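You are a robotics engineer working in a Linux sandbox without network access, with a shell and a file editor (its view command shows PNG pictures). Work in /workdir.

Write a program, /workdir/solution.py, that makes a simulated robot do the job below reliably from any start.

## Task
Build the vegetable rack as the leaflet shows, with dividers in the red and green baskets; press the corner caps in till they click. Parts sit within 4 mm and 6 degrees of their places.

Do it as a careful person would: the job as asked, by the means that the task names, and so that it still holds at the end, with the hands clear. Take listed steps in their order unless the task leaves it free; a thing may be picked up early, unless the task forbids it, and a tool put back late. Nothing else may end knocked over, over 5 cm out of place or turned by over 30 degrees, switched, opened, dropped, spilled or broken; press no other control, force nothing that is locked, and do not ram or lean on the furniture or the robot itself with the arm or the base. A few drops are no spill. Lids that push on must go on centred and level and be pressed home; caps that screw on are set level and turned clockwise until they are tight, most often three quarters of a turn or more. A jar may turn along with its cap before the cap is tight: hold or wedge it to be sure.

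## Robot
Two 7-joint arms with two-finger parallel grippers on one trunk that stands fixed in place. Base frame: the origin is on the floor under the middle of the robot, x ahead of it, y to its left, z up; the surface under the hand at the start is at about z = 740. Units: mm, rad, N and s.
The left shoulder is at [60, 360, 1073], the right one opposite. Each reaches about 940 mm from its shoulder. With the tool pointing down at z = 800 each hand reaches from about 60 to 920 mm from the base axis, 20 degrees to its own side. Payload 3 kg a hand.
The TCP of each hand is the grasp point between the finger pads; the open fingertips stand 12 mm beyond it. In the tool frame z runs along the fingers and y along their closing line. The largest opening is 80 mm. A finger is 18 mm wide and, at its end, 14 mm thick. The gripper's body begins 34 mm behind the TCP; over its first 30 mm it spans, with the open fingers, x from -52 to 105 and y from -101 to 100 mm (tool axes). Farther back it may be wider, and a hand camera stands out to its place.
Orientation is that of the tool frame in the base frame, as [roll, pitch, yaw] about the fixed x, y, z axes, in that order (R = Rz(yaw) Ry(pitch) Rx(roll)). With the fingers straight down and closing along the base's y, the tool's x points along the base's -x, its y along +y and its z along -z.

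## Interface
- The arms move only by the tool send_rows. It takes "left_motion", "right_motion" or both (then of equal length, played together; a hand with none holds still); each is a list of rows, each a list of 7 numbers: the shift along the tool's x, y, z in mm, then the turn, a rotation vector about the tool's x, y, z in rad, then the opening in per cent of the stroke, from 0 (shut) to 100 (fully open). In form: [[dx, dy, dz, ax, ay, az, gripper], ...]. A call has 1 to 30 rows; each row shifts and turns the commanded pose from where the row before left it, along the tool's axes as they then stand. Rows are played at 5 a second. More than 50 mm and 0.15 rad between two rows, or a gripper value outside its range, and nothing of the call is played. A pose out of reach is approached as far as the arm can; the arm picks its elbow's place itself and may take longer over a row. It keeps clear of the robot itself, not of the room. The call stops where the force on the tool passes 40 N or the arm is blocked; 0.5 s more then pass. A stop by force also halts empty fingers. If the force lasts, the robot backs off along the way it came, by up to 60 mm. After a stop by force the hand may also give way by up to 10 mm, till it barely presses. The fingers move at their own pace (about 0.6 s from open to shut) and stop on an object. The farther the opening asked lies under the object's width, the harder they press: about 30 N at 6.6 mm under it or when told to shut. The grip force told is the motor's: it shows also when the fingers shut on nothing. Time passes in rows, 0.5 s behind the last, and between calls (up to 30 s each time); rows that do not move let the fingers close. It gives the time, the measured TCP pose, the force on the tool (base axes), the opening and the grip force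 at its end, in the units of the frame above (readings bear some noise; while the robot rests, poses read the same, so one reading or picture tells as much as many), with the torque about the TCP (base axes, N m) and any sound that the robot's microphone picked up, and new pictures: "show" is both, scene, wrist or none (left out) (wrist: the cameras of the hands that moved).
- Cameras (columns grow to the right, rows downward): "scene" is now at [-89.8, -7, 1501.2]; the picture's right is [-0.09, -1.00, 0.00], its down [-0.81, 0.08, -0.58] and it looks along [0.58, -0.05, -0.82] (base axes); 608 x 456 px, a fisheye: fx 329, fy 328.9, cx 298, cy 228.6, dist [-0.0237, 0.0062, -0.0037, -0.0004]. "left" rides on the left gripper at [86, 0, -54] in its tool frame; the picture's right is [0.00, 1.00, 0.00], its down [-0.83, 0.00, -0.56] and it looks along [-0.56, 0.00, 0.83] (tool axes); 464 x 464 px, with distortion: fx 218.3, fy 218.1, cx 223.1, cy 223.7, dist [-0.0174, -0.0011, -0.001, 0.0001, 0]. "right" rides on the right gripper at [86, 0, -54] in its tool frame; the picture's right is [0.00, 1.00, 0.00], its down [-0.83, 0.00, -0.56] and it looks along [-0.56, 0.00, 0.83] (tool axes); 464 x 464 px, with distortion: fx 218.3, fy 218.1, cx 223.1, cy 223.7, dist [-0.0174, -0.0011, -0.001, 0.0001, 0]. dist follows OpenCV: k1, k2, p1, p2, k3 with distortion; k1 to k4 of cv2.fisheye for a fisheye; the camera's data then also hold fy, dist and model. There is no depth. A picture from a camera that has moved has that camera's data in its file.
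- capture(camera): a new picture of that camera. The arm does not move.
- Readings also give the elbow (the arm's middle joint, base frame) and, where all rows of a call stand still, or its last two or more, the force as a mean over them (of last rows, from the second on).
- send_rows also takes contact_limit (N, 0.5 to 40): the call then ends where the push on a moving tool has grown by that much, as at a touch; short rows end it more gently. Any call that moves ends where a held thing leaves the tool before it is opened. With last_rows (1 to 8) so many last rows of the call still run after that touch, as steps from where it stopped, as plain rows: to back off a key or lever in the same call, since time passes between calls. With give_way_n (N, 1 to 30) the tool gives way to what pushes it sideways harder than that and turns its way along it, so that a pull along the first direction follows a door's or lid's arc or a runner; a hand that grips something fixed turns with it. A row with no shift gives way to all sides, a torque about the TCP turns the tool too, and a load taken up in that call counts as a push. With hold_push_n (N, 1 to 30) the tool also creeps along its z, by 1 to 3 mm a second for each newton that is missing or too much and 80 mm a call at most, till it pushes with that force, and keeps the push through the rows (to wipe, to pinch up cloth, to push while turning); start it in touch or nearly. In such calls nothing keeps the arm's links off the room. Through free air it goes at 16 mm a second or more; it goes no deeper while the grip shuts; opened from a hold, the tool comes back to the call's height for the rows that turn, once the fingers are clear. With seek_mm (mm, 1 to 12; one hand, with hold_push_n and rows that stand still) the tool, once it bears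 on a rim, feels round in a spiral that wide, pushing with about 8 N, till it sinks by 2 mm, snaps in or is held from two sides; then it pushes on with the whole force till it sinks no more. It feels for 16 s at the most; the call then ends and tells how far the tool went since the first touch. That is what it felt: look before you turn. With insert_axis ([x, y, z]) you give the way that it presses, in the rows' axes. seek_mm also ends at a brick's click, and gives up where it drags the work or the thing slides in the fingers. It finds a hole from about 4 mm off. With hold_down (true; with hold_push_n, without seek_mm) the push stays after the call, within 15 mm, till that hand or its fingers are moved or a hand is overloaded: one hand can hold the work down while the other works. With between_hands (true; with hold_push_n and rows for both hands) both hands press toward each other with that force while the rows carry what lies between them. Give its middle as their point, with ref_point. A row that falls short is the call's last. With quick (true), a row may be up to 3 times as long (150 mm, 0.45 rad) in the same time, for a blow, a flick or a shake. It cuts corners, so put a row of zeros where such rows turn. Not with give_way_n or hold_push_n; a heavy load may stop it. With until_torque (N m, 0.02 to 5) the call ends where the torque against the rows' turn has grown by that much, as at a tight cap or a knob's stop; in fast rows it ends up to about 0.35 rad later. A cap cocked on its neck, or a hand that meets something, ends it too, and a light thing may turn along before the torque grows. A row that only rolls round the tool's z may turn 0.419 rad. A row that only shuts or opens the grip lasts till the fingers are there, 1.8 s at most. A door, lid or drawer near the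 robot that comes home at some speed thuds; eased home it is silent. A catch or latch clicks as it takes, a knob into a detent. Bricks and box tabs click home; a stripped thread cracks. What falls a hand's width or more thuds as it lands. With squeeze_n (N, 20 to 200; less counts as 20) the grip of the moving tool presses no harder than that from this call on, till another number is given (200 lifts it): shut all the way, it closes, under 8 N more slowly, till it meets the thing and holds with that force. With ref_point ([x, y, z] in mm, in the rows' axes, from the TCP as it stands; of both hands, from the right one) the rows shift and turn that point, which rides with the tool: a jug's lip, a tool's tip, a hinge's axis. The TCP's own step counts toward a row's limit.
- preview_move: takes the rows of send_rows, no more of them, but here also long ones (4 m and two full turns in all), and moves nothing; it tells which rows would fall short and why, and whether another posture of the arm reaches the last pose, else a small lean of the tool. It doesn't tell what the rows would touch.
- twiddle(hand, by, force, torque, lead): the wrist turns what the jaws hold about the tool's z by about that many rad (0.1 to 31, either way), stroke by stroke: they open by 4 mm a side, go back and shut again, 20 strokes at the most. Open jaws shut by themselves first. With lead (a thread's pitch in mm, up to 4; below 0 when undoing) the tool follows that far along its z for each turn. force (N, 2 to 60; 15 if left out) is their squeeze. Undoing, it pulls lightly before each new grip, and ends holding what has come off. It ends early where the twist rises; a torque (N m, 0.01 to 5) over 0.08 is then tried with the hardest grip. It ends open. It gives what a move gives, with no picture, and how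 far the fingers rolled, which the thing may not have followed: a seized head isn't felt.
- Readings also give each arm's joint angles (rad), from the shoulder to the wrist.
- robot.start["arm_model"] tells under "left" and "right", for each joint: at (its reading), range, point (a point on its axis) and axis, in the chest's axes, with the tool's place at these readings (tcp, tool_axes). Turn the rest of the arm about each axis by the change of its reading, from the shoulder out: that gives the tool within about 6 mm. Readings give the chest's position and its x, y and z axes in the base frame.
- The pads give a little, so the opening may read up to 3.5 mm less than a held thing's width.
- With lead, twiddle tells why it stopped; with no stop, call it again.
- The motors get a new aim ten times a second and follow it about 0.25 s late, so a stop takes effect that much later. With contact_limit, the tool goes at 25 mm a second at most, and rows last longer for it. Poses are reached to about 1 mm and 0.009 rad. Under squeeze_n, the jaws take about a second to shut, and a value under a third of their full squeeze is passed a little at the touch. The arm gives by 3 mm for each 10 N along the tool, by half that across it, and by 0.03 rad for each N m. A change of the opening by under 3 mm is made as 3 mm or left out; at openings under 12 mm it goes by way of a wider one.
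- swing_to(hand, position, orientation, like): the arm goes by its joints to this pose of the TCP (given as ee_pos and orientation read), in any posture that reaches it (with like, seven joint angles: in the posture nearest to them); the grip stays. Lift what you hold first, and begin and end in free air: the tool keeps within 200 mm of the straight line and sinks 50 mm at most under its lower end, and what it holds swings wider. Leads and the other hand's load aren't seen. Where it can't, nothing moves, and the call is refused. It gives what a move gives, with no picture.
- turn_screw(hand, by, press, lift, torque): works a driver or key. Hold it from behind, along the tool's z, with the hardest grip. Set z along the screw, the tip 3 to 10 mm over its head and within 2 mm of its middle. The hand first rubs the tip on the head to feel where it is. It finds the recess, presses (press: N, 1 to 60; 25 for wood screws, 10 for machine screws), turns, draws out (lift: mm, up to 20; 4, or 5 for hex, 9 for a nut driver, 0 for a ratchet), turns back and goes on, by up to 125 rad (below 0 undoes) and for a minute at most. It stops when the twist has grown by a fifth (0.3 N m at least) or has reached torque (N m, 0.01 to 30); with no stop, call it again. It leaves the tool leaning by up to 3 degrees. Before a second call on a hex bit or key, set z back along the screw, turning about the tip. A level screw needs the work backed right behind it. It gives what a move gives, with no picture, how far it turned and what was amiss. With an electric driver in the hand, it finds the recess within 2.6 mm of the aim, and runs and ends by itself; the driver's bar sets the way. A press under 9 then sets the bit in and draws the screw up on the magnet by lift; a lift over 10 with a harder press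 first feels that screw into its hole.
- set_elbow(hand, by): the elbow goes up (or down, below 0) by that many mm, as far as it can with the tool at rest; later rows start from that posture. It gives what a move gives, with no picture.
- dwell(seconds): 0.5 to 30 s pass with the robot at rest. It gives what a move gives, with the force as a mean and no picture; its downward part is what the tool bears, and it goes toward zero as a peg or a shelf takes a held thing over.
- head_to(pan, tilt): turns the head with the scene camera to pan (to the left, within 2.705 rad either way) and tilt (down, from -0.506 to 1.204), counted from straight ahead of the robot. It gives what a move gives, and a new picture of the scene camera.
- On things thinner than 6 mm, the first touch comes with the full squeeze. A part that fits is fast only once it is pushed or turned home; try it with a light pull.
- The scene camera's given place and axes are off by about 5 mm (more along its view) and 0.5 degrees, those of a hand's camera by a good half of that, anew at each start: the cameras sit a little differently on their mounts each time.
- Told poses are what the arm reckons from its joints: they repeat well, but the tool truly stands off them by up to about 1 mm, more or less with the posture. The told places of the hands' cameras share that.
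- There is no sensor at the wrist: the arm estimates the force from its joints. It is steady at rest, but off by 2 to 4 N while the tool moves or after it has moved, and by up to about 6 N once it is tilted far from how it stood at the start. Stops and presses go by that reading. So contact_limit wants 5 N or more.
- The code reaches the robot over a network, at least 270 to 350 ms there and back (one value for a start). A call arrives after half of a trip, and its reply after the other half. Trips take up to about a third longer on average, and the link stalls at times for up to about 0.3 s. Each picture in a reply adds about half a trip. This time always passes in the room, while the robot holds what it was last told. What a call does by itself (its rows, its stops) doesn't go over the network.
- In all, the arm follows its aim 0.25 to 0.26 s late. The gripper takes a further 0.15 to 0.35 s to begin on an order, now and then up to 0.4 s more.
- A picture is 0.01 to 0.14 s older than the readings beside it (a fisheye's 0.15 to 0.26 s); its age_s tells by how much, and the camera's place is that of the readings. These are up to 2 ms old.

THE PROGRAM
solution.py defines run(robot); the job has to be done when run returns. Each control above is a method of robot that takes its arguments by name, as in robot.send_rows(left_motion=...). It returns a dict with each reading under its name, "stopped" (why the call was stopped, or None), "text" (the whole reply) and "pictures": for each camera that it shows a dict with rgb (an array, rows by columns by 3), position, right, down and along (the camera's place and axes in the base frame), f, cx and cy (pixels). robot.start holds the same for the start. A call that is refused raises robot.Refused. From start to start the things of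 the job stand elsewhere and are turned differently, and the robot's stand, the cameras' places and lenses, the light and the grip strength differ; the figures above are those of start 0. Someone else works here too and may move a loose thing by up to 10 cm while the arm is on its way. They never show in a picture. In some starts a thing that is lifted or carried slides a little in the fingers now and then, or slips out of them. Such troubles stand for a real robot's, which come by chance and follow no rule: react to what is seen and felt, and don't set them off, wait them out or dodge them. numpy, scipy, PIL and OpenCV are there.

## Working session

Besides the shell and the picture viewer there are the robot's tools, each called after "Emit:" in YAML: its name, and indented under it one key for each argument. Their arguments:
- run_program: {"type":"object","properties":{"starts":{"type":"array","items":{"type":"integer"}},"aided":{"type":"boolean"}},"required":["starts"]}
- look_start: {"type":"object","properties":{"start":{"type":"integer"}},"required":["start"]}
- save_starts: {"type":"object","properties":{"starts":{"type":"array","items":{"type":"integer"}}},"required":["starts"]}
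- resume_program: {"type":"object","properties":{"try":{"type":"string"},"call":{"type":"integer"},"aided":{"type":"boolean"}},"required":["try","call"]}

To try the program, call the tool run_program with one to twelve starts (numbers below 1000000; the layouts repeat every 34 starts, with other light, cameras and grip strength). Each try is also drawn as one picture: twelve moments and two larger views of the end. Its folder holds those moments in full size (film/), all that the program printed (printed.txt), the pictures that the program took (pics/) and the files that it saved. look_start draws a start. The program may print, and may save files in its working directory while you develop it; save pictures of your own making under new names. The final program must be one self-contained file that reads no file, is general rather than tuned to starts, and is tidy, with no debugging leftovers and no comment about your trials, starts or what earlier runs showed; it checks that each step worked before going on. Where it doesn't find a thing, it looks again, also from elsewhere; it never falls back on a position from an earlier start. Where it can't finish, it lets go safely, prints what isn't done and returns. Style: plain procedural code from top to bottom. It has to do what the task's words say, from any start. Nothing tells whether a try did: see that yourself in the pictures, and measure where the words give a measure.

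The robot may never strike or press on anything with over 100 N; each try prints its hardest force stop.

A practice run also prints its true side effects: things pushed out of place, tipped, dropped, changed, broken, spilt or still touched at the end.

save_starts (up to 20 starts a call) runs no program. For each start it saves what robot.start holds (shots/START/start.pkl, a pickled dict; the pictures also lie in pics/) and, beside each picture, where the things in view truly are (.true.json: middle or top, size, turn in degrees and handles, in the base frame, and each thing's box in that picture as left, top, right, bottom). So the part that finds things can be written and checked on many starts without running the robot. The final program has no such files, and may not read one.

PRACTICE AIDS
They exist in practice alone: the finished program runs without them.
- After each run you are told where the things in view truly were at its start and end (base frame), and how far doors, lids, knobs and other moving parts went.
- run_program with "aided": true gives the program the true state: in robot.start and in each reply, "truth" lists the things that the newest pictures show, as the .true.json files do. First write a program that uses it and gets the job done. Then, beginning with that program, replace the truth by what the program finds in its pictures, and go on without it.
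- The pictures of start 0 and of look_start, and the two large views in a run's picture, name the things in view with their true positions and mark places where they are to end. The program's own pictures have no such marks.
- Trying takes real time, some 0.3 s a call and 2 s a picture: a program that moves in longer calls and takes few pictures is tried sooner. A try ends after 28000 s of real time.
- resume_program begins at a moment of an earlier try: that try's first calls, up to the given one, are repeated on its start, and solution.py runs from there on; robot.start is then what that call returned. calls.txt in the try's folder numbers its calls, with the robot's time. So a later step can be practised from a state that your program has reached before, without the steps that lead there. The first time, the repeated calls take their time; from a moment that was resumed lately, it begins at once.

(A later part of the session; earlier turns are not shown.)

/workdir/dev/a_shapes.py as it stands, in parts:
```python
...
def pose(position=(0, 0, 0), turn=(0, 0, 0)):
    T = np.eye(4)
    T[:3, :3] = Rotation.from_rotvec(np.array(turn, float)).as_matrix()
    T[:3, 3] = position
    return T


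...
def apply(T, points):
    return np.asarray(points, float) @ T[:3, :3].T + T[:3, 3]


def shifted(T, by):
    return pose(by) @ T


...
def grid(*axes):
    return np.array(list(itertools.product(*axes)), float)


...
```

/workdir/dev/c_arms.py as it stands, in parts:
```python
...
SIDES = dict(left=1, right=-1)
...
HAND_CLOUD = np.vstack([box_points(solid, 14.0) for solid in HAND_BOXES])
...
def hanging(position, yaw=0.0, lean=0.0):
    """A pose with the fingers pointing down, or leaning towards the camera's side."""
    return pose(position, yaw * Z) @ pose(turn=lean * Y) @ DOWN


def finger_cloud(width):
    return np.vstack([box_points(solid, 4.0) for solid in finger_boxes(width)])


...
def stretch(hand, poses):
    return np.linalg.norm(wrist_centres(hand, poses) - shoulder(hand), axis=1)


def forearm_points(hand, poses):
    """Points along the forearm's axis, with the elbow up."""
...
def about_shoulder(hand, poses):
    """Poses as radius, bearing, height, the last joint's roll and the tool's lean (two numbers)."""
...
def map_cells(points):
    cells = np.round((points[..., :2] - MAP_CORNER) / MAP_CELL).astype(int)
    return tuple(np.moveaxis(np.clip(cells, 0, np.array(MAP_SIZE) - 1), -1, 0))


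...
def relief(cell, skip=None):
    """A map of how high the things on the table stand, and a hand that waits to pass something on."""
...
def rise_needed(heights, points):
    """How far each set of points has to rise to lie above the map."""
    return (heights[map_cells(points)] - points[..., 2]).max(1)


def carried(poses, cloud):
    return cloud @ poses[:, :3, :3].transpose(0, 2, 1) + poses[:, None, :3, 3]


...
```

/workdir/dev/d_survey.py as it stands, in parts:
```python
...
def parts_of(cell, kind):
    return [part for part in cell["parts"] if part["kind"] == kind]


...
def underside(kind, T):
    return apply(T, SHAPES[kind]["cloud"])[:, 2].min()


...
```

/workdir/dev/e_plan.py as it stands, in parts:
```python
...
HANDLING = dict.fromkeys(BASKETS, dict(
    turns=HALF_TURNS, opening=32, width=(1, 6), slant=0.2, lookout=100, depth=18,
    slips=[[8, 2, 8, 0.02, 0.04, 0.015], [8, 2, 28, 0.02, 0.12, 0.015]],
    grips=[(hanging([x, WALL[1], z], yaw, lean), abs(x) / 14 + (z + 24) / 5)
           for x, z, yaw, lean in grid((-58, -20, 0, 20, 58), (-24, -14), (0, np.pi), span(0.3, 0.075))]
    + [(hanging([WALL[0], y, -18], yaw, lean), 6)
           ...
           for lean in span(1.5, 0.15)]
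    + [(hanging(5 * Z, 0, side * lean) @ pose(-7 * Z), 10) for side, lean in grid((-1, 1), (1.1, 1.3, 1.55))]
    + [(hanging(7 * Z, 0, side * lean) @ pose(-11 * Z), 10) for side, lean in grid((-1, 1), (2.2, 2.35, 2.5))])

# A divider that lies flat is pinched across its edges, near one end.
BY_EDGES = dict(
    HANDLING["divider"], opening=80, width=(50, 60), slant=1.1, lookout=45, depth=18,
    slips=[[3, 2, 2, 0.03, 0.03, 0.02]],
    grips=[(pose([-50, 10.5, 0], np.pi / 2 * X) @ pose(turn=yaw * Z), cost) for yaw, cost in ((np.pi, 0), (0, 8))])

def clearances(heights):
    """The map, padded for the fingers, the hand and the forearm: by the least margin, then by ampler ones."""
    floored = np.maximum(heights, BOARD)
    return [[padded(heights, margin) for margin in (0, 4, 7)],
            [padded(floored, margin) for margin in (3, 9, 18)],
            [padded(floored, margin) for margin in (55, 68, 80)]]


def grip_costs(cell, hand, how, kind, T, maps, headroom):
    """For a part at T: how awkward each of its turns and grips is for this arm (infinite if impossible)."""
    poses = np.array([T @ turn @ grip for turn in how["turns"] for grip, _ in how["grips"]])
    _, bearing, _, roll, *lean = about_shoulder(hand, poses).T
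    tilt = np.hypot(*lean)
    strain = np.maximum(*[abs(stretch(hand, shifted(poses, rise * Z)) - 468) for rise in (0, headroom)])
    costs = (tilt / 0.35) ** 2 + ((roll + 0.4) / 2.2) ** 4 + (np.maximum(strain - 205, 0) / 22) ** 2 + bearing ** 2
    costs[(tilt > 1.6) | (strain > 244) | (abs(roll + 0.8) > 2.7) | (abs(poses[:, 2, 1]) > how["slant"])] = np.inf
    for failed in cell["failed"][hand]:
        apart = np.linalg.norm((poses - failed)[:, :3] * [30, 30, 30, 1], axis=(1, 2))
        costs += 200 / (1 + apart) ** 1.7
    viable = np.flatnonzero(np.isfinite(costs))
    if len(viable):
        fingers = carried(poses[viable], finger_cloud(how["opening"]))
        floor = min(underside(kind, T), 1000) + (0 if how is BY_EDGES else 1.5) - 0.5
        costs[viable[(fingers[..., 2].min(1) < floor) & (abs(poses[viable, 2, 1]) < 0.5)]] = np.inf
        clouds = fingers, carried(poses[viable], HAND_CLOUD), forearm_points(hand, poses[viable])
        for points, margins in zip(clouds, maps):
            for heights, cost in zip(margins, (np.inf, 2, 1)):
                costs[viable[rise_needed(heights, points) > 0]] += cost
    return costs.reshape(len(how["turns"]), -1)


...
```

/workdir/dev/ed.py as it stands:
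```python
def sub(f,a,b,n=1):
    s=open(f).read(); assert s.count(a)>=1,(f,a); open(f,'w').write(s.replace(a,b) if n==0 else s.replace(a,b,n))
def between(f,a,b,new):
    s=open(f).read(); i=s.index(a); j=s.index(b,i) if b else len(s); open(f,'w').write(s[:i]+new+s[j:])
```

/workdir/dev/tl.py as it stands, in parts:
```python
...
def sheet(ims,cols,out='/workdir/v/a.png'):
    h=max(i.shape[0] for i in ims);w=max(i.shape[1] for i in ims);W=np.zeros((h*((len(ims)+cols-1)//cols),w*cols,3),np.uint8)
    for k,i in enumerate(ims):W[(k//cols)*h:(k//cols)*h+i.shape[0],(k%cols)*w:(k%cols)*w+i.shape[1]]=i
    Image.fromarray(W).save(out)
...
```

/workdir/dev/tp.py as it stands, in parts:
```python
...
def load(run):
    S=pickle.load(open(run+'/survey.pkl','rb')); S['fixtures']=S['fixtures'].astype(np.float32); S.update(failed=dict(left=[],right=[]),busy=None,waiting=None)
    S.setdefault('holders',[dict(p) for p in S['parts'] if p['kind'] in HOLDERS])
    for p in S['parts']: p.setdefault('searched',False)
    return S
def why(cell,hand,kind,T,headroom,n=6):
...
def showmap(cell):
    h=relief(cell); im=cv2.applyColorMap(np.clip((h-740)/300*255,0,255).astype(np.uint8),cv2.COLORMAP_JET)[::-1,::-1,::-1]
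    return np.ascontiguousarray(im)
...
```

```bash
cd /workdir/dev; cat b_vision.py
```

```text
# ---------------------------------------------------------------- pictures

# Weights on log red, green and blue that set a kind off from its surroundings,
# and the step in that sum which counts as a clear outline.
CONTRAST = dict(red=((1, -1, 0), 0.3), yellow=((0, 1, -1), 0.25), green=((-1, 1, 0), 0.25),
                divider=((-1, 0, 1), 0.4), post=((-0.5, 0, 1), 0.22), cap=((-1, 0, 0.7), 0.26),
                wood=((1, 0, -1), 0.3))


def make_view(picture, mount=np.eye(4), tool=None, width=0.0):
    """A picture with its camera's pose; for a hand's camera, also which pixels the hand hides."""
    camera = np.eye(4)
    axes = np.column_stack([picture["right"], picture["down"], picture["along"]])
    camera[:3, :3] = Rotation.from_matrix(axes).as_matrix()
    camera[:3, 3] = picture["position"]
    rgb = picture["rgb"].astype(np.float32)
    if tool is not None:
        hand_grey = np.median(rgb[-35:-8, 100:-100], axis=(0, 1)) + 10
        rgb *= np.clip(hand_grey.mean() / hand_grey, 0.87, 1.15)
    view = dict(rgb=rgb, log=np.log(rgb + 10), camera=camera @ mount, tool=tool, layers={},
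                f=np.array([picture["f"], picture["fy"]]), centre=np.array([picture["cx"], picture["cy"]]),
                dist=np.array(picture["dist"], float), fisheye=picture["model"] == "fisheye")
    clear = np.zeros(rgb.shape[:2], np.uint8)
    clear[3:-3, 3:-3] = 1
    if tool is not None:
        for solid in finger_boxes(width):
            corners = project(view, apply(tool, grid(*solid.T)))
            cv2.fillConvexPoly(clear, cv2.convexHull(np.round(corners).astype(np.int32)), 0)
        clear[int(project(view, apply(tool, [17, 0, -34]))[1]):] = 0
    view["clear"] = cv2.erode(clear, np.ones((5, 5), np.uint8)).astype(np.float32)
    return view


def project(view, points):
    x, y, z = np.moveaxis(apply(inverse(view["camera"]), points), -1, 0)
    k = view["dist"]
    if view["fisheye"]:
        r = np.hypot(x, y) + 1e-9
        angle = np.arctan2(r, z)
        scale = angle * np.polyval([k[3], k[2], k[1], k[0], 1], angle ** 2) / r
        u, v = x * scale, y * scale
    else:
        z = np.maximum(z, 0.4 * np.hypot(x, y) + 1e-6)
        x, y = x / z, y / z
        r2 = x * x + y * y
        scale = np.polyval([k[4], k[1], k[0], 1], r2)
        u = x * scale + 2 * k[2] * x * y + k[3] * (r2 + 2 * x * x)
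        v = y * scale + 2 * k[3] * x * y + k[2] * (r2 + 2 * y * y)
    return np.stack([u, v], axis=-1) * view["f"] + view["centre"]


def sample(image, pixels):
    """The image's values at these pixels, zero outside it."""
    flat = pixels.reshape(-1, 2).astype(np.float32)
    padded = np.resize(flat, (len(flat) // 1000 + 1, 1000, 2))
    values = cv2.remap(image, padded, None, cv2.INTER_LINEAR)
    return values.reshape(-1, *image.shape[2:])[:len(flat)].reshape(pixels.shape[:-1] + image.shape[2:])


def layers(view, kind):
    """For one kind: its contrast channel, the pixels that have its colour, and those that may be its body."""
    if kind not in view["layers"]:
        smooth = cv2.GaussianBlur(view["rgb"], (0, 0), 0.7)
        hue, sat, value = np.moveaxis(cv2.cvtColor(smooth / 255, cv2.COLOR_RGB2HSV), -1, 0)
        wood = (hue > 16) & (hue < 42) & (sat > 0.2) & (value > 0.15)
        wood_hue, wood_value = (np.median(hue[wood]), np.median(value[wood])) if wood.sum() > 500 else (30, 0.5)
        red, green, blue = np.moveaxis(np.log(smooth + 10), -1, 0)
        grey = (abs(green - (red + blue) / 2) < 0.13) & (abs(red - blue) < 0.28)
        mask = dict(red=((hue < 13) | (hue > 340)) & (sat > 0.3),
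                    yellow=(hue > wood_hue + 7) & (hue < 75) & (sat > 0.3),
                    green=(hue > 85) & (hue < 160) & (sat > 0.27),
                    divider=(hue > 195) & (hue < 255) & (sat > 0.2),
                    post=grey & (value > 0.6 * wood_value), wood=wood,
                    cap=grey & (value < 1.1 * wood_value) | (value < 0.45 * wood_value) & (sat < 0.6))[kind]
        weights, step = CONTRAST[kind]
        channel, mask = view["log"] @ np.float32(weights) / step, mask.astype(np.float32)
        body = mask
        if kind in BASKETS:
            body = cv2.morphologyEx(mask, cv2.MORPH_CLOSE, np.ones((7, 7)))
        elif kind in ("post", "cap"):
            size = int(40 * view["f"][0] / max(view["camera"][2, 3] - RED_RIM, 60))
            blurred = cv2.GaussianBlur(channel, (0, 0), size / 25)
            body = mask * (cv2.morphologyEx(blurred, cv2.MORPH_TOPHAT, np.ones((size, size))) > 0.55)
        view["layers"] = {kind: (channel, mask, body)}
    return view["layers"][kind]


# ---------------------------------------------------------------- matching shapes to pictures

def contours(view, kind, poses, chosen):
    """Of the chosen edge samples, those that show at each pose: pose number, sample, point, normal."""
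    shape = SHAPES[kind]
    points, first, second = shape["points"][chosen], shape["first"][chosen], shape["second"][chosen]
    eyes = np.einsum("kji,kj->ki", poses[:, :3, :3], view["camera"][:3, 3] - poses[:, :3, 3])
    a = (points * first).sum(1) - eyes @ first.T
    b = (points * second).sum(1) - eyes @ second.T
    k, i = np.nonzero(a * b < 0)
    normals = unit(first[i] * abs(b[k, i])[:, None] + second[i] * abs(a[k, i])[:, None])
    turns, origins = poses[k, :3, :3], poses[k, :3, 3]
    points, normals = np.einsum("kij,kj->ki", turns, points[i]) + origins, np.einsum("kij,kj->ki", turns, normals)
    bare = (kind not in HOLDERS) | (origins[:, 2] < HOLDER_TOP) | (points[:, 2] > HOLDER_TOP)
    return k[bare], chosen[i[bare]], points[bare], normals[bare]


def hidden(view, points, kind, T, grow, behind=0.0):
    """Which points a part at T hides from the camera; with behind, also those that it stands behind."""
    local = inverse(T)
    start = apply(local, points)[:, None]
    way = apply(local, view["camera"][:3, 3]) - start + 1e-9
    boxes = SHAPES[kind]["boxes"]
    a, b = (boxes[:, 0] - grow - start) / way, (boxes[:, 1] + grow - start) / way
    enter, leave = np.minimum(a, b).max(-1), np.maximum(a, b).min(-1)
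    return ((enter < leave) & (leave > -behind) & (enter < 1)).any(1)


def unhidden(view, points, others):
    """Which points lie in the picture and are hidden neither by the hand nor by the other parts."""
    shown = sample(view["clear"], project(view, points)) > 0.99
    if len(others) and shown.any():
        eye = view["camera"][:3, 3]
        middles = np.array([other["pose"][:3, 3] for other in others]) - eye
        radii = np.array([SHAPES[other["kind"]]["radius"] for other in others]) + 3
        close = (middles ** 2).sum(1)[:, None] - (middles @ unit(points - eye).T) ** 2 < radii[:, None] ** 2
        for n in np.flatnonzero((close & shown).any(1)):
            test = close[n] & shown
            shown[test] = ~hidden(view, points[test], others[n]["kind"], others[n]["pose"], 3.0)
    return shown


def colour_step(view, kind, inner, outer):
    """How much each pair of pixels looks like the inside and the outside of this kind of part."""
    channel, mask, _ = layers(view, kind)
    step = np.clip(sample(channel, inner) - sample(channel, outer), -0.5, 1)
    return np.minimum(step, step * sample(mask, inner))


def any_step(view, kind, inner, outer):
    return np.tanh(np.linalg.norm(sample(view["log"], inner) - sample(view["log"], outer), axis=-1) / 0.3)


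def shape_scores(views, kind, poses, evidence, slack, others=(), stride=1):
    """For each pose, the share of its edges that the views bear out to within slack (mm)."""
    chosen = np.flatnonzero(SHAPES[kind]["outline"] | (evidence is any_step))[::stride]
    total, seen, drawn = np.zeros((3, len(poses)))
    for view, first in itertools.product(views, range(0, len(poses), 400)):
        k, _, points, normals = contours(view, kind, poses[first:first + 400], chosen)
        inner, outer = project(view, points - slack * normals), project(view, points + slack * normals)
        shown = unhidden(view, points, others) & (sample(view["clear"], outer) > 0.5)
        total += np.bincount(k + first, shown * evidence(view, kind, inner, outer), len(poses))
        seen += np.bincount(k + first, shown, len(poses))
        drawn += np.bincount(k + first, None, len(poses))
    return total / np.maximum(seen, 0.3 * drawn / len(views) + 1)


def edge_offsets(view, kind, T, window, others):
    """The shape's visible edge samples, how many pixels off the picture's edges lie, and their clarity."""
    shape = SHAPES[kind]
    _, i, points, normals = contours(view, kind, T[None], np.arange(len(shape["points"])))
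    shown = unhidden(view, points, others) & ~hidden(view, points + 0.3 * normals, kind, T, 0.0)
    shown &= ~(shape["outline"][i] & hidden(view, points + normals, kind, T, 0.0, 1.0))
    i, points, normals = i[shown], points[shown], normals[shown]
    gain = np.minimum(view["f"][0] / np.linalg.norm(points - view["camera"][:3, 3], axis=1), 1.5)
    steps = span(window + 0.75, 0.25)
    pixels = project(view, points[:, None] + normals[:, None] * (steps / gain[:, None])[..., None])
    colour, channel = sample(view["rgb"], pixels), sample(layers(view, kind)[0], pixels)
    strength = np.linalg.norm(colour[:, 6:] - colour[:, :-6], axis=2) / (colour.mean((1, 2))[:, None] + 40)
    reversed_outline = shape["outline"][i, None] & (channel[:, 6:] - channel[:, :-6] > 0.1)
    strength[reversed_outline] *= 0.3
    steps = steps[3:-3]
    peak = np.zeros_like(strength)
    peak[:, 1:-1] = strength[:, 1:-1] * (strength[:, 1:-1] >= np.maximum(strength[:, 2:], strength[:, :-2]))
    best = (peak * np.exp(-0.5 * (steps / window) ** 2)).argmax(1)
    near = np.maximum(strength - 0.7 * peak[np.arange(len(best)), best][:, None], 0) \
        * (abs(steps - steps[best][:, None]) <= 1)
    offsets = (near * steps).sum(1) / (near.sum(1) + 1e-9)
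    clarity = np.clip(peak[np.arange(len(best)), best] / 0.08 - 0.6, 0, 1)
    return points, normals * gain[:, None], gain * shape["outline"][i], offsets, clarity


def varied(T, moves, axes):
    """T shifted along and turned about the given axes by each of the moves."""
    poses = np.tile(T, (len(moves), 1, 1))
    poses[:, :3, :3] = Rotation.from_rotvec(moves[:, 3:] @ axes.T).as_matrix() @ T[:3, :3]
    poses[:, :3, 3] += moves[:, :3] @ axes.T
    return poses


def refine(views, kind, T, freedom, others, axes):
    """Fit the pose to the pictures' edges. Returns it and the share of edge samples that agree.

    A seventh unknown lets the whole outline swell a little, as blur and glare make it do.
    """
    stiffness, gone = np.append(freedom, 0.3) ** -2.0, np.zeros(7)
    for window in (3, 2.5, 2, 1.5, 1.5):
        points, normals, swell, offsets, clarity = (
            np.concatenate(column) for column in zip(*[edge_offsets(v, kind, T, window, others) for v in views]))
        rows = np.column_stack([normals @ axes, np.cross(points - T[:3, 3], normals) @ axes, swell])
        step = np.zeros(7)
        for scale in (window, window / 2, window / 3):
            weights = clarity / (1 + ((offsets - rows @ step) / scale) ** 2) ** 2 / (0.5 + window / 2) ** 2
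            step = np.linalg.solve((rows.T * weights) @ rows + np.diag(stiffness),
                                   (rows.T * weights) @ offsets - gone * stiffness)
        T = varied(T, step[None, :6], axes)[0]
        gone[:6] += step[:6]
    return T, (clarity * np.exp(-((offsets - rows @ step) / 1.2) ** 2)).sum() / max(len(offsets), 40)


def fit(views, kind, guess, freedom, others=(), axes=np.eye(3)):
    """The best pose near the guess, and its quality. Freedom: how far off it may be along and about the axes."""
    freedom = np.array(freedom, float)
    lever = np.repeat([1, SHAPES[kind]["radius"]], 3)
    cloud = apply(guess, SHAPES[kind]["cloud"][::5])
    views = sorted(views, key=lambda view: -unhidden(view, cloud, others).sum())[:4]

    def merit(result):
        move = np.array([result[0][:3, 3] - guess[:3, 3], turn_of(result[0] @ inverse(guess))]) @ axes
        return result[1] - 0.03 * np.log1p(np.sum((4 * move.ravel() / freedom) ** 2))

    best = refine(views, kind, guess, freedom / 4, others, axes)
    for evidence, step, slack in ((colour_step, 2.5, 2.0), (any_step, 1.5, 1.0)):
        moves = grid(*[span(reach, step) if reach > 2.5 else [0] for reach in freedom * lever])
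        poses = varied(best[0], moves / lever, axes)
        stride = 3 if len(poses) > 3000 or kind in BASKETS else 1
        scores = shape_scores(views, kind, poses, evidence, slack, others, stride)
        for _ in range(min(4, len(poses))):
            top = scores.argmax()
            best = max(best, refine(views, kind, poses[top], freedom / 4, others, axes), key=merit)
            scores[abs(moves - moves[top]).max(1) < 3] = -1
    return best


def calibrate(views, fits):
    """From one basket's apparent pose in several views: the camera's true mount, and the basket's pose."""
    corners = grid((-100, 100), (-60, 60), (-BASKET_HEIGHT, 0))
    level = pose([*fits[0][:2, 3], RED_RIM], heading(fits[0]) * Z)
    doubt = np.array([3, 3, 3, 0.006, 0.006, 0.006, 10, 10, 0.1, 0.0003, 0.0003, 0.1])

    def misfit(change):
        mount, basket = pose(*change[:6].reshape(2, 3)), level @ pose(*change[6:].reshape(2, 3))
        errors = [project(dict(view, camera=view["camera"] @ mount), apply(basket, corners))
                  - project(view, apply(T, corners)) for view, T in zip(views, fits)]
        return np.append(errors, change / doubt)

    change = least_squares(misfit, np.zeros(12), x_scale=doubt).x
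    return pose(*change[:6].reshape(2, 3)), level @ pose(*change[6:].reshape(2, 3))


# ---------------------------------------------------------------- finding parts

def turned_round(T, period, step):
    return [pose(turn=yaw * Z) @ T for yaw in np.arange(0, period - 1e-6, step)]


# The ways in which each kind can rest on a level surface, and points well inside its body.
RESTS = dict.fromkeys(BASKETS, [turned_round(pose(BASKET_HEIGHT * Z), np.pi, np.pi / 60)])
RESTS["red"] = [turned_round(pose((RED_RIM - BOARD) * Z), np.pi, np.pi / 60)]
RESTS["post"] = [[pose(48 * Z)], turned_round(pose(11 * Z, np.pi / 2 * Y), np.pi, np.pi / 30)]
RESTS["divider"] = [turned_round(pose(28 * Z), np.pi, np.pi / 60),
                    turned_round(pose(2 * Z, np.pi / 2 * X), np.pi, np.pi / 60)]
RESTS["cap"] = [[pose(12 * Z)], turned_round(pose(11 * Z, 1.08 * Y), 2 * np.pi, np.pi / 8),
                turned_round(pose(12.5 * Z, np.pi / 2 * Y), 2 * np.pi, np.pi / 8), [pose(15 * Z, np.pi * Y)]]
PROBES = dict.fromkeys(BASKETS, grid((-90, 90), (-45, 45), [-25]))
PROBES.update(post=grid([0], [0], (-20, 36)), divider=grid((-50, 50), [0], [15]), cap=grid([0], [0], [9]))


def quality_of(match):
    return match[1]


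def on_colour(views, kind, points):
    """Which points have the kind's colour in a good share of the views that take them in, and not just in one."""
    votes, seen = np.zeros((2, len(points)))
    for view in views:
        pixels = project(view, points)
        shown = sample(view["clear"], pixels) > 0.99
        seen += shown
        votes += shown * (sample(layers(view, kind)[2], pixels) > 0.5)
    return votes >= np.maximum(0.4 * seen, min(len(views), 2))


def detect(views, kind, area, levels, others, count):
    """The best matches for this kind resting in the area (x0, x1, y0, y1), as (pose, quality)."""
    step = 5.0 if kind in BASKETS else 3.0
    spots = grid(np.arange(*area[:2], step), np.arange(*area[2:], step), levels)
    poses = [np.empty((0, 4, 4))]
    for rests in RESTS[kind]:
        coloured = spots[on_colour(views, kind, spots + rests[0][:3, 3])]
        for rest in rests:
            kept = coloured
            for probe in apply(rest, PROBES[kind]):
                kept = kept[on_colour(views, kind, kept + probe)]
            poses.append(varied(rest, np.hstack([kept, 0 * kept]), np.eye(3)))
    poses = np.concatenate(poses)
    scores = shape_scores(views, kind, poses, colour_step, 0.7 * step, others, 3)
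    found = []
    while len(poses) and scores.max() > 0.2 and len(found) < count + 2:
        near = np.linalg.norm(poses[:, :3, 3] - poses[scores.argmax(), :3, 3], axis=1) < 24
        ranked = np.flatnonzero(near)[np.argsort(-scores[near])]
        rivals = ranked[np.sort(np.unique(poses[ranked, 2, 2:].round(1), axis=0, return_index=True)[1])[:3]]
        choices = [settle(views, kind, poses[n], step, others) for n in rivals if scores[n] > 0.7 * scores.max()]
        if kind in BASKETS:
            T, quality = polish(views, kind, poses[rivals[0]], others)
            choices.append((T, quality - 0.05))
        found.append(max(choices, key=quality_of))
        scores[near] = 0
    return sorted(found, key=quality_of, reverse=True)[:count]


def rated(views, kind, T, agreement, others):
    """The pose with a quality that counts both its edges and its colour."""
    return T, (agreement + shape_scores(views, kind, T[None], colour_step, 2.0, others)[0]) / 2


def settle(views, kind, guess, reach, others):
    """Fit a part that may have shifted and turned on a level surface."""
    spins = kind in ("post", "cap") and abs(guess[2, 2]) > 0.99
    turn = 1e-3 if spins else min(reach, 6) / SHAPES[kind]["radius"]
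    return rated(views, kind, *fit(views, kind, guess, [reach, reach, 1.5, 0.01, 0.01, turn], others), others)


def polish(views, kind, T, others):
    """Fit all six freedoms from a rough guess, in ever finer steps."""
    lever = np.repeat([1, SHAPES[kind]["radius"] / 1.5], 3)
    chance = np.random.default_rng(0)
    for slack in (5, 4, 4, 3, 3, 2, 2):
        moves = chance.normal(size=(250, 6)) * np.linspace(0, slack, 250)[:, None]
        poses = varied(T, moves / lever, np.eye(3))
        T = poses[shape_scores(views, kind, poses, colour_step, slack, others, 3).argmax()]
    for _ in range(2):
        T, agreement = refine(views, kind, T, 2 / lever, others, np.eye(3))
    return rated(views, kind, T, agreement, others)


def blanked(view, parts):
    """The view with these parts blanked out."""
    clear = view["clear"].copy()
    for part in parts:
        pixels = project(view, apply(part["pose"], SHAPES[part["kind"]]["cloud"]))
        outline = cv2.convexHull(np.round(pixels).astype(np.int32))
        cv2.fillConvexPoly(clear, outline, 0)
        cv2.polylines(clear, [outline], True, 0, 4)
    return dict(view, clear=clear)


def detect_tumbled(views, kind, area, top, others):
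    """The best matches for this kind lying any way up in the area, no higher than top."""
    spots = grid(np.arange(*area[:2], 5.0), np.arange(*area[2:], 5.0), np.arange(TABLE, top, 5.0))
    spots = spots[on_colour(views, kind, spots)]
    if not len(spots):
        return []
    chance, count = np.random.default_rng(0), 300000
    spots, turns = chance.choice(spots, count), Rotation.from_quat(chance.normal(size=(count, 4)))
    kept = np.arange(count)
    for probe in PROBES[kind]:
        kept = kept[on_colour(views, kind, spots[kept] + turns.apply(probe)[kept])]
    poses = varied(np.eye(4), np.hstack([spots, turns.as_rotvec()])[kept], np.eye(3))
    corners = np.vstack([grid(*solid.T) for solid in SHAPES[kind]["boxes"][:3]])
    poses = poses[poses[:, 2, 3] + (poses[:, 2, :3] @ corners.T).min(1) > TABLE - 5][:15000]
    scores = shape_scores(views, kind, poses, colour_step, 5.0, others, 3)
    matches = [polish(views, kind, T, others) for T in poses[np.argsort(-scores)[:10]]]
    return [(T, quality - 0.05) for T, quality in matches]
```

```bash
cd /workdir/dev; cat d_survey.py; cat b.sh ed.py sm.py tp.py t27.py t17.py tl.py
```

```text
# ---------------------------------------------------------------- knowing where the parts are

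SURE = 0.55
LIKELY = 0.4
CLEAR_MATCH = dict(dict.fromkeys(BASKETS, 0.6), divider=0.7, post=0.63, cap=0.68)


def parts_of(cell, kind):
    return [part for part in cell["parts"] if part["kind"] == kind]


def all_but(cell, part):
    return [other for other in cell["parts"] if other is not part]


def underside(kind, T):
    return apply(T, SHAPES[kind]["cloud"])[:, 2].min()


def around(centre, reach):
    return centre[0] - reach, centre[0] + reach, centre[1] - reach, centre[1] + reach


def supported(views, kind, T):
    """Whether a part could lie at T: over the table, and not sunk into it."""
    rim = np.array([shifted(turn, [*T[:2, 3], TABLE]) @ [SHAPES[kind]["radius"] + 12, 0, 0, 1]
                    for turn in turned_round(np.eye(4), 2 * np.pi, np.pi / 12)])
    low = underside(kind, T)
    return low > BOARD + 4 or low > TABLE - 4 and on_colour(views, "wood", rim[:, :3]).mean() > 0.25


def is_new(cell, kind, T):
    return all(distance(T, part["pose"]) > 15 for part in parts_of(cell, kind))


def missing(cell, kind):
    return KIT[kind] - len(parts_of(cell, kind))


def find(cell, views, kind, area, levels):
    """Add the parts of this kind that the views clearly show upright. Returns spots worth a closer look."""
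    leads = []
    for T, quality in detect(views, kind, area, levels, cell["parts"], missing(cell, kind) + 1):
        log("FIND", kind, round(quality, 2), T[:3, 3], T[2, 2].round(2), supported(views, kind, T))
        if missing(cell, kind) and quality > LIKELY and is_new(cell, kind, T) and supported(views, kind, T):
            if quality > CLEAR_MATCH[kind] and T[2, 2] > 0.98:
                cell["parts"].append(dict(kind=kind, pose=T, fitted=False, searched=False))
            else:
                leads.append(T[:3, 3])
    return leads


def views_round(cell, centre):
    """Pictures of a spot from three sides."""
    hand = "left" if centre[1] > 0 else "right"
    bearing = np.arctan2(*(centre - shoulder(hand))[1::-1])
    return [look_from(cell, hand, pose(centre, (bearing + yaw) * Z) @ hanging([-45, 0, 170]), centre)
            for yaw in (-1.0, 0.0, 1.0)]


def search(cell, kind, leads):
    """Find a missing part, looking first round the leads and then all over the table. Returns it."""
    x, y = parts_of(cell, "red")[0]["pose"][:2, 3]
    rack = [part["pose"][2, 3] for part in cell["parts"] if part["fitted"] and part["kind"] in BASKETS]
    floors = sorted({min(rack) - BASKET_FLOOR, max(rack) - BASKET_FLOOR})
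    levels = [BOARD] if kind in BASKETS else [TABLE, BOARD, *floors] + [HOLDER_TOP] * (kind == "divider")
    matches = [(None, SURE)]
    for spot in [*leads, *grid((x - 190, x + 40), (y + 290, y, y - 290))]:
        views = views_round(cell, np.array([*spot[:2], BOARD]))
        rest = [blanked(view, parts_of(cell, kind)) for view in views]
        seen = detect(rest, kind, around(spot, 165), levels, cell["parts"], 2)
        seen += detect_tumbled(rest, kind, around(spot, 165), max(rack) + 130, cell["parts"])
        matches += [(T, quality) for T, quality in seen if is_new(cell, kind, T) and supported(views, kind, T)]
        T, quality = max(matches, key=quality_of)
        log("NOTE search", kind, spot, [(round(q, 2), M[:3, 3], M[2, 2].round(2)) for M, q in sorted(seen, key=quality_of)[::-1][:3]], check(kind, T) if T is not None else "")
        if quality > CLEAR_MATCH[kind]:
            break
    if T is None:
        raise Failure(f"a {NAMES[kind]} can't be found")
    cell["parts"].append(dict(kind=kind, pose=T, fitted=False, searched=True))
    return cell["parts"][-1]


def shift_rack(cell, basket, T):
    """Note that this basket of the rack, and so all of the rack, stands at T."""
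    turn = (heading(T) - heading(basket["pose"]) + np.pi / 2) % np.pi - np.pi / 2
    change = pose([*T[:2, 3], 0], turn * Z) @ pose(-basket["pose"][:3, 3] * [1, 1, 0])
    for part in cell["parts"]:
        if part["fitted"]:
            part["pose"] = change @ part["pose"]


def find_rack(cell):
    """Look again where the rack stands, by its top basket."""
    top = max((part for part in cell["parts"] if part["fitted"] and part["kind"] in BASKETS),
              key=lambda part: part["pose"][2, 3])
    centre, kind = top["pose"][:3, 3], top["kind"]
    views, others = views_round(cell, centre - 30 * Z), all_but(cell, top)
    matches = [settle(views, kind, top["pose"], 6, others)]
    if matches[0][1] < CLEAR_MATCH[kind] + 0.1:
        matches += detect(views, kind, around(centre, 130), [centre[2] - RESTS[kind][0][0][2, 3]], others, 1)
    T, quality = max(matches, key=quality_of)
    log("NOTE rack", round(quality, 2), T[:3, 3] - centre, check(kind, T))
    if quality < LIKELY:
        raise Failure("the rack doesn't stand as it should")
    shift_rack(cell, top, T)


def find_baskets(cell):
    """Rough places of the baskets, from the head's camera."""
    for pan, tilt in ((0.0, 0.9), (0.15, 0.75), (-0.15, 1.05)):
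        cell["reading"] = cell["robot"].head_to(pan=pan, tilt=tilt)
        scene = make_view(cell["reading"]["pictures"]["scene"])
        matches = [detect([scene], kind, (300, 950, -600, 600), [BOARD], (), 1) for kind in BASKETS]
        if matches[0]:
            cell["fixtures"] = backdrop(scene, matches[0][0][0][:3, 3])
            return [dict(kind=kind, pose=T, fitted=kind == "red", searched=False)
                    for kind, match in zip(BASKETS, matches) for T, _ in match]
    raise Failure("the red basket can't be found")


def calibrate_hand(cell, hand, red):
    """Look at the red basket from three sides to learn how this hand's camera sits. Returns the views."""
    side, views, fits = SIDES[hand], [], []
    for offset, yaw in (([-70, 50 * side, 210], 0), ([0, 0, 80], 0), ([0, 15 * side, 95], -side * np.pi / 2)):
        centre = red["pose"][:3, 3]
        views.append(look_from(cell, hand, hanging(centre + offset, yaw), centre))
        T, quality = fit(views[-1:], "red", red["pose"], [15, 15, 6, 0.015, 0.015, 0.04])
        if quality < SURE:
            T, quality = max([(T, quality), *detect(views[-1:], "red", around(centre, 130), [BOARD], (), 1)],
                             key=quality_of)
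        log("CAL", hand, round(quality, 2), T[:3, 3])
        if quality < LIKELY:
            raise Hitch("the red basket isn't where it seemed to be")
        red["pose"] = T
        fits.append(T)
    mount, red["pose"] = calibrate(views, fits)
    cell["mounts"][hand] = cell["mounts"][hand] @ mount
    return [dict(view, camera=view["camera"] @ mount) for view in views]


def survey(cell):
    """Find the kit's parts and their holders."""
    for hand in SIDES:
        park(cell, hand)
    cell["parts"] = find_baskets(cell)
    red, views = cell["parts"][0], []
    for hand, side in SIDES.items():
        views += calibrate_hand(cell, hand, red)
        for offset, lean in (([-200, 130 * side, 210], 0.3), ([-200, 330 * side, 210], 0.3), ([-110, 300 * side, 230], 0.1)):
            spot = red["pose"][:3, 3] + offset
            views.append(look_from(cell, hand, hanging(spot, 0, lean), spot - 270 * Z))
    x, y = red["pose"][:2, 3]
    areas = dict.fromkeys(list(KIT)[1:], (200, x + 150, y - 480, y + 480))
    areas.update({basket["kind"]: around(basket["pose"][:3, 3], 30) for basket in cell["parts"][1:]})
    cell["parts"] = [red]
    leads = {kind: find(cell, views, kind, area, [BOARD, TABLE] if kind == "cap" else [BOARD])
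             for kind, area in areas.items()}
    for kind, spots in leads.items():
        while missing(cell, kind):
            search(cell, kind, [spot for spot in spots if is_new(cell, kind, pose(spot))])
    cell["holders"] = [dict(part) for part in cell["parts"] if part["kind"] in HOLDERS and abs(part["pose"][2, 2]) > 0.98]
    for holder in cell["holders"]:
        upright = pose(holder["pose"][:3, 3], heading(holder["pose"]) * Z)
        add_to_map(cell["fixtures"], apply(upright, box_points(HOLDERS[holder["kind"]], 2.0)))
#!/bin/bash
cd /workdir/dev; ./mk.sh a_shapes.py b_vision.py c_arms.py d_survey.py e_plan.py f_job.py z_debug.py
def sub(f,a,b,n=1):
    s=open(f).read(); assert s.count(a)>=1,(f,a); open(f,'w').write(s.replace(a,b) if n==0 else s.replace(a,b,n))
def between(f,a,b,new):
    s=open(f).read(); i=s.index(a); j=s.index(b,i) if b else len(s); open(f,'w').write(s[:i]+new+s[j:])
import sys,re,glob,numpy as np
def nums(s): return [float(x) for x in re.findall(r'-?\d+\.?\d*(?:e-?\d+)?',s)]
for run in sorted(sum([glob.glob('/workdir/runs/'+a+'*') for a in sys.argv[1:]],[])):
    try: L=open(run+'/log.txt').read().split('\n')
    except Exception: continue
    out=[];Q={}
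    for n,l in enumerate(L):
        l=re.sub(' +',' ',l); w=l.split(' '); bad=False
        if w[0] in('PRE','HELD','RACK','HOME','CAL'):
            q=float(w[2]); v=nums(l[l.index('['):].split('|')[0])
            if not(w[0]=='RACK' and q==0): Q.setdefault(w[0],[]).append(q); bad=q<.6
            if w[0]!='CAL': bad|=max(map(abs,v[:3]))>(4 if w[0] in('RACK','PRE') else 3)
            if w[0] in('HELD','HOME'): bad|=max(map(abs,v[3:6]))>.05
        elif w[0]=='DOWN': bad='(0, 0) True' not in l or abs(float(w[-1]))>3
        elif w[0]=='FIND': bad=.5<float(w[2])<.68 and w[1] not in('yellow','green')
        elif w[0] in('HITCH','PREVIEW','NOTE'): bad=True
        elif w[0].isdigit(): bad=('stopped' in l and 'as much as was asked' not in l) or ('heard' in l and 'snap' not in l) or 'reach' in l
        if bad: out.append(f'   {n+1}: '+(l[:190] if not w[0].isdigit() else ' '.join(w[:9])+' '+l[l.rindex(']'):][:120]))
    print(run.split('/')[-1],L[-2][:40],{k:min(v) for k,v in Q.items()}); print('\n'.join(out[:14])) if out else None
from tl import *
for f in ('c_arms.py','d_survey.py','e_plan.py','f_job.py'): exec(open('/workdir/dev/'+f).read())
log=lambda *a: None
def load(run):
    S=pickle.load(open(run+'/survey.pkl','rb')); S['fixtures']=S['fixtures'].astype(np.float32); S.update(failed=dict(left=[],right=[]),busy=None,waiting=None)
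    S.setdefault('holders',[dict(p) for p in S['parts'] if p['kind'] in HOLDERS])
    for p in S['parts']: p.setdefault('searched',False)
    return S
def why(cell,hand,kind,T,headroom,n=6):
    how=HANDLING[kind]; maps=clearances(relief(cell))
    poses=np.array([T@t@g for t in how['turns'] for g,_ in how['grips']])
    _,b,_,roll,*lean=about_shoulder(hand,poses).T; tilt=np.hypot(*lean)
    st=np.maximum(*[abs(stretch(hand,shifted(poses,r*Z))-468) for r in(0,headroom)])
    ok=(tilt<1.6)&(abs(roll+.8)<2.7)&(abs(poses[:,2,1])<.2)
    f=carried(poses,finger_cloud(how['opening']))
    V=np.column_stack([st-244,underside(kind,T)+1-f[...,2].min(1),rise_needed(maps[0][0],f),rise_needed(maps[1][0],carried(poses,HAND_CLOUD)),rise_needed(maps[2][0],forearm_points(hand,poses))])
    order=np.argsort(np.maximum(V,0).sum(1)+1000*~ok+tilt)
    for i in order[:n]: print(hand,'turn',i//len(how['grips']),'grip',i%len(how['grips']),'roll %.2f'%roll[i],'lean',np.array(lean)[:,i],'strain/floor/fing/hand/arm',V[i].round(0))
def showmap(cell):
    h=relief(cell); im=cv2.applyColorMap(np.clip((h-740)/300*255,0,255).astype(np.uint8),cv2.COLORMAP_JET)[::-1,::-1,::-1]
    return np.ascontiguousarray(im)
def events(run,tag,kind):
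    """(log line, record) of each tagged look"""
    R={r['n']:r for r in records(run)}; n=None; out=[]
    for l in open(run+'/log.txt'):
        w=l.split()
        if w and w[0].isdigit() and w[1]=='capture': n=int(w[0])
        if w[:2]==[tag,kind]: out.append((l.strip(),R[n]))
    return out
from tp import *
import tp
# offline: plans for a flat divider and an upturned cap
cell=load('/workdir/runs/014_start54'); D=parts_of(cell,'divider'); red=parts_of(cell,'red')[0]
def show(p): print(p['hand'],round(p['cost'],1),seat_pose(p['seat'])[:3,3],round(heading(seat_pose(p['seat'])),2),about_shoulder(p['hand'],np.array(tool_poses(p)))[:,3:].ravel(),p['grip'][:3,3],stretch(p['hand'],np.array(tool_poses(p))))
meetings = [spot_seat(pose([x, 20, z], yaw * Z)) for x, z, yaw in grid((420, 500), (1020, 1180), span(0.4, 0.4))]
for yaw in (0,.8,1.57,2.3):
    d=D[0]; cell['parts']=[p for p in cell['parts'] if p['kind']!='divider' or p is d]; cell['waiting']=None
    d['pose']=pose([410,0,774],yaw*Z)@pose(turn=np.pi/2*X)
    p=best_plan(cell,[d],meetings,no_liking,BY_EDGES); show(p)
    if not np.isfinite(p['cost']): continue
    G=tool_poses(p)[1]; h=p['hand']; d['pose']=G@p['held']; cell['waiting']=h
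    cell['reading']={h+'_ee_pos':G[:3,3],h+'_orientation':Rotation.from_matrix(G[:3,:3]).as_euler('xyz')}
    q=best_plan(cell,[d],seats_on(red,'divider'),no_liking,HANDLING['divider']); print('   ',end=''); show(q)
cell=load('/workdir/runs/014_start51'); cell['parts']=[p for p in cell['parts'] if p['kind'] in BASKETS]
red,yellow,green=cell['parts']; yellow['pose']=shifted(red['pose'],110*Z); green['pose']=shifted(red['pose'],220*Z)
cap=dict(kind='cap',pose=pose([442,-274,767],np.pi*Y)); cell['parts'].append(cap)
def transfer(cell,parts,seats,liking): p=best_plan(cell,parts,seats,liking,HANDLING['cap']); show(p); print(p['seat']['onward'],[round(s['onward']) for s in seats])
t=time.time(); regrip(cell,[cap],seats_on(green,'cap')[:1]) if not setattr(tp,'transfer',transfer) else 0; print(time.time()-t)
from tp import *
import sys
def transfer(cell,parts,seats,liking=lambda a,b:0):
    p=best_plan(cell,parts,seats,liking); h=p['hand']; cell['busy']=h; k=p['part']['kind']; how=HANDLING[k]
    A,B=tool_poses(p); a=about_shoulder(h,np.array([A,B]))
    st=stretch(h,np.array(route(cell,h,A,shifted(B,(how['depth']+HOVER)*Z),p['part'],inverse(p['grip'])))).max()
    print(f" {k[0]}{h[0]}{p['cost']:.0f}"+(f"z{abs(p['grip'][2,3]):.0f}" if k!='cap' else '')+(f"/{np.hypot(*a[0,4:]):.2f}/{np.hypot(*a[1,4:]):.2f}" if np.hypot(*a[0,4:])>.2 else '')+(f"!{st:.0f}" if st>700 else ''),end='')
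    p['origin']=p['part']['pose'];p['part']['pose']=seat_pose(p['seat'])@p['turn'];p['part']['fitted']=p['seat']['base']['kind'] is not None
    return p
import tp; tp.transfer=transfer
for run in sys.argv[1:]:
    cell=load(run); cell['stray']=None; print(run[-8:],end='')
    for p in cell['parts']: p['checked']=False
    for kind,carrier in STEPS:
        seats=seats_on(parts_of(cell,carrier)[0],kind); print(' |',end='')
        while seats: fit_one(cell,kind,seats)
    print()
import os; os.environ["OMP_NUM_THREADS"]=os.environ["OPENBLAS_NUM_THREADS"]="1"
import json,glob,pickle,os,time
from PIL import Image
for f in ('a_shapes.py','b_vision.py'): exec(open('/workdir/dev/'+f).read())
np.set_printoptions(precision=2,suppress=True,linewidth=170)
def loadpic(path):
    c=json.load(open(path+'.json')); c['rgb']=np.array(Image.open(path+'.png').convert('RGB')); return c
def toolpose(r,h):
    T=np.eye(4);T[:3,:3]=Rotation.from_euler('xyz',r[h+'_orientation']).as_matrix();T[:3,3]=r[h+'_ee_pos'];return T
def records(run):
    rec=pickle.load(open(run+'/rec.pkl','rb')); files=sorted(f[:-5] for f in glob.glob(run+'/pics/*.json'))[3:]
    assert len(files)==len(rec),(len(files),len(rec))
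    for r,f in zip(rec,files): r['file']=f; r['cam']=f.split('_')[-1]
    return rec
def recview(r,mount=np.eye(4)):
    h=r['cam']; p=loadpic(r['file'])
    return make_view(p) if h=='scene' else make_view(p,mount,toolpose(r,h),r[h+'_gripper_width'])
def truth(i):
    T={}
    for c in ['scene','left','right']:
        for t in json.load(open(f'/workdir/shots/{i%34}/pics/000_{c}.true.json'))['things']: T[(t['name'],tuple(t['centre']))]=t
    T=list(T.values()); d=np.mean([t['centre'] for t in T if 'divider' in t['name']],0)
    T.append(dict(name='red rack basket',centre=[d[0]+170,d[1],785],yaw=-90,tilt=0)); return T
def kindof(t):
    n=t['name']; return 'divider' if 'divider' in n else 'post' if 'post' in n else 'cap' if 'cap' in n else n.split()[0]
def truepose(t):
    k=kindof(t); c=np.array(t['centre'],float); y=np.radians(t['yaw'])
    if k in BASKETS: return pose(c+[0,0,25],[0,0,y])
    if k=='divider': return pose(c,[0,0,y+np.pi/2])
    if k=='cap': return pose(c-[0,0,1.5])
    return pose(c)
def draw(view,items,s=2,win=1.5):
    im=cv2.resize((view['rgb'].clip(0,255)*(0.6+0.4*view['clear'][...,None])).astype(np.uint8),None,fx=s,fy=s,interpolation=cv2.INTER_CUBIC)
    for kind,T in items:
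        P,n,_,o,c=edge_offsets(view,kind,T,win,())
        for uv,oo,cc in zip(project(view,P),o,c):
            cv2.circle(im,tuple(np.round((uv+.5)*s-.5).astype(int)),1,(0,255,255) if abs(oo)<.9 and cc>.5 else (255,0,255),-1)
    return im
def sheet(ims,cols,out='/workdir/v/a.png'):
    h=max(i.shape[0] for i in ims);w=max(i.shape[1] for i in ims);W=np.zeros((h*((len(ims)+cols-1)//cols),w*cols,3),np.uint8)
    for k,i in enumerate(ims):W[(k//cols)*h:(k//cols)*h+i.shape[0],(k%cols)*w:(k%cols)*w+i.shape[1]]=i
    Image.fromarray(W).save(out)
def alltruth(R,n=11):
    T={}
    for r in R[:n]:
        for t in r['truth'] or []: T[(t['name'],tuple(t['centre']))]=t
    return list(T.values())
```

```bash
cd /workdir/dev; cat mk.sh; python - <<'E'
from ed import *
between('tp.py','def why(','def showmap','''def why(cell,hand,kind,T,headroom,n=6,how=None):
    how=how or HANDLING[kind]; maps=clearances(relief(cell))
    poses=np.array([T@t@g for t in how['turns'] for g,_ in how['grips']])
    _,b,_,roll,*lean=about_shoulder(hand,poses).T; tilt=np.hypot(*lean)
    st=np.maximum(*[abs(stretch(hand,shifted(poses,r*Z))-468) for r in(0,headroom)])
    ok=(tilt<1.6)&(abs(roll+.8)<2.7)&(abs(poses[:,2,1])<how['slant'])
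    f=carried(poses,finger_cloud(how['opening']))
    V=np.column_stack([st-244,underside(kind,T)+1-f[...,2].min(1),rise_needed(maps[0][0],f),rise_needed(maps[1][0],carried(poses,HAND_CLOUD)),rise_needed(maps[2][0],forearm_points(hand,poses))])
    order=np.argsort(np.maximum(V,0).sum(1)+1000*~ok+tilt)
    for i in order[:n]: print(hand,ok[i],'turn',i//len(how['grips']),'grip',i%len(how['grips']),'roll %.2f'%roll[i],'lean',np.array(lean)[:,i],'strain/floor/fing/hand/arm',V[i].round(1))
''')
E
cat > t28.py <<'E'
from tp import *
cell=load('/workdir/runs/014_start54'); D=parts_of(cell,'divider'); red=parts_of(cell,'red')[0]
print([(p['kind'],p['pose'][:3,3].round()) for p in cell['parts']])
d=D[0]; cell['parts']=[p for p in cell['parts'] if p['kind']!='divider' or p is d]
d['pose']=pose([410,0,774],.8*Z)@pose(turn=np.pi/2*X)
for h in SIDES: why(cell,h,'divider',d['pose'],45,4,BY_EDGES)
E
python t28.py
```

```text
#!/bin/bash
cd /workdir/dev; cat "$@" > ../solution.py; python3 -m py_compile ../solution.py && echo built
[('red', array([570.,  20., 810.])), ('yellow', array([553., 350., 801.])), ('green', array([ 611., -319.,  802.])), ('divider', array([399.,  -5., 780.])), ('divider', array([398., -55., 780.])), ('divider', array([400.,  95., 780.])), ('divider', array([400.,  45., 780.])), ('post', array([ 434., -130.,  800.])), ('post', array([ 435., -195.,  800.])), ('post', array([ 365., -195.,  800.])), ('post', array([435., 170., 800.])), ('post', array([ 364., -130.,  800.])), ('post', array([434., 235., 800.])), ('post', array([365., 170., 800.])), ('post', array([365., 234., 800.])), ('cap', array([ 548., -142.,  764.])), ('cap', array([ 349., -344.,  764.])), ('cap', array([334., 284., 764.])), ('cap', array([306., 338., 751.]))]
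left True turn 2 grip 1 roll 1.50 lean [ 0. -0.] strain/floor/fing/hand/arm [-192.8    0.5    5.5   -5.5 -139.5]
left True turn 2 grip 0 roll -1.64 lean [ 0. -0.] strain/floor/fing/hand/arm [-192.8    0.5    5.5   -5.5 -139.5]
left True turn 0 grip 0 roll 1.70 lean [ 0. -0.] strain/floor/fing/hand/arm [-195.6    0.5   -0.5   28.4 -164.5]
left True turn 0 grip 1 roll -1.44 lean [ 0. -0.] strain/floor/fing/hand/arm [-195.6    0.5   -0.5   28.4 -164.5]
right True turn 2 grip 1 roll -0.00 lean [ 0. -0.] strain/floor/fing/hand/arm [-240.8    0.5    5.5   -5.5 -160.5]
right True turn 2 grip 0 roll -3.14 lean [ 0. -0.] strain/floor/fing/hand/arm [-240.8    0.5    5.5   -5.5 -160.5]
right True turn 0 grip 0 roll -0.00 lean [-0. -0.] strain/floor/fing/hand/arm [-141.9    0.5   -0.5   28.4  -88.6]
right True turn 0 grip 1 roll -3.14 lean [-0. -0.] strain/floor/fing/hand/arm [-141.9    0.5   -0.5   28.4  -88.6]
```

```bash
cd /workdir/dev; cat >> t28.py <<'E'
maps=clearances(relief(cell))
for t in (0,2):
    G=d['pose']@BY_EDGES['turns'][t]@BY_EDGES['grips'][0][0]; print(G)
    for P,m in ((apply(G,finger_cloud(80)),maps[0][0]),(apply(G,HAND_CLOUD),maps[1][0])):
        r=m[map_cells(P)]-P[:,2]; print(P[r.argmax()],r.max())
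sheet([showmap(cell)],1)
E
python t28.py | tail -14
```

```text
right True turn 0 grip 0 roll -0.00 lean [-0. -0.] strain/floor/fing/hand/arm [-141.9    0.5   -0.5   28.4  -88.6]
right True turn 0 grip 1 roll -3.14 lean [-0. -0.] strain/floor/fing/hand/arm [-141.9    0.5   -0.5   28.4  -88.6]
[[ -0.7   -0.72   0.   375.16]
 [ -0.72   0.7   -0.   -35.87]
 [  0.    -0.    -1.   784.5 ]
 [  0.     0.     0.     1.  ]]
[352.74  -1.54 772.5 ] -0.5
[ 435.08 -119.15  818.5 ] 28.43865966796875
[[  0.7    0.72   0.   444.84]
 [  0.72  -0.7    0.    35.87]
 [  0.     0.    -1.   784.5 ]
 [  0.     0.     0.     1.  ]]
[499.7   -2.08 804.5 ] 5.5025634765625
[504.75 -47.41 818.5 ] -5.49737548828125
```

```bash
cd /workdir/dev; python - <<'E'
from ed import *
sub('e_plan.py','''    + [(hanging(5 * Z, 0, side * lean) @ pose(-7 * Z), 10) for side, lean in grid((-1, 1), (1.1, 1.3, 1.55))]
    + [(hanging(7 * Z, 0, side * lean) @ pose(-11 * Z), 10) for side, lean in grid((-1, 1), (2.2, 2.35, 2.5))])
''','''    + [(hanging(5 * Z, 0, side * lean) @ pose(-7 * Z), 10) for side, lean in grid((-1, 1), (1.1, 1.3, 1.55))])
''')
between('e_plan.py','# A divider that lies flat is pinched','def clearances','''# Grips to pass a part on to the other hand: a flat divider across its edges, an upturned cap by its pin.
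# shown: how the part is turned when the hands meet.
PASSING = dict(
    divider=dict(HANDLING["divider"], opening=80, width=(50, 60), slant=1.1, lookout=45, depth=18,
                 slips=[[3, 2, 2, 0.03, 0.03, 0.02]], shown=[np.eye(4)],
                 grips=[(pose([x, 10.5, 0], np.pi / 2 * X) @ pose(turn=np.pi * Z), (x + 50) / 4) for x in (-50, -36)]),
    cap=dict(HANDLING["cap"], opening=34, width=(10, 16), grips=[(pose(-14 * Z), 0)],
             shown=[pose(turn=side * np.pi / 2 * X) for side in (-1, 1)]))


''')
sub('e_plan.py','''        floor = min(underside(kind, T), 1000) + (0 if how is BY_EDGES else 1.5) - 0.5
        costs[viable[(fingers[..., 2].min(1) < floor) & (abs(poses[viable, 2, 1]) < 0.5)]] = np.inf
''','''        if not in_air:
            costs[viable[fingers[..., 2].min(1) < underside(kind, T) + 0.4]] = np.inf
''')
E
grep -n "BY_EDGES" *.py | grep -v "^t"
```

```text
f_job.py:220:    plan = giving = choose(cell, parts, meetings, how=BY_EDGES)
f_job.py:233:        set_jaws(cell, giver, BY_EDGES["opening"])
```

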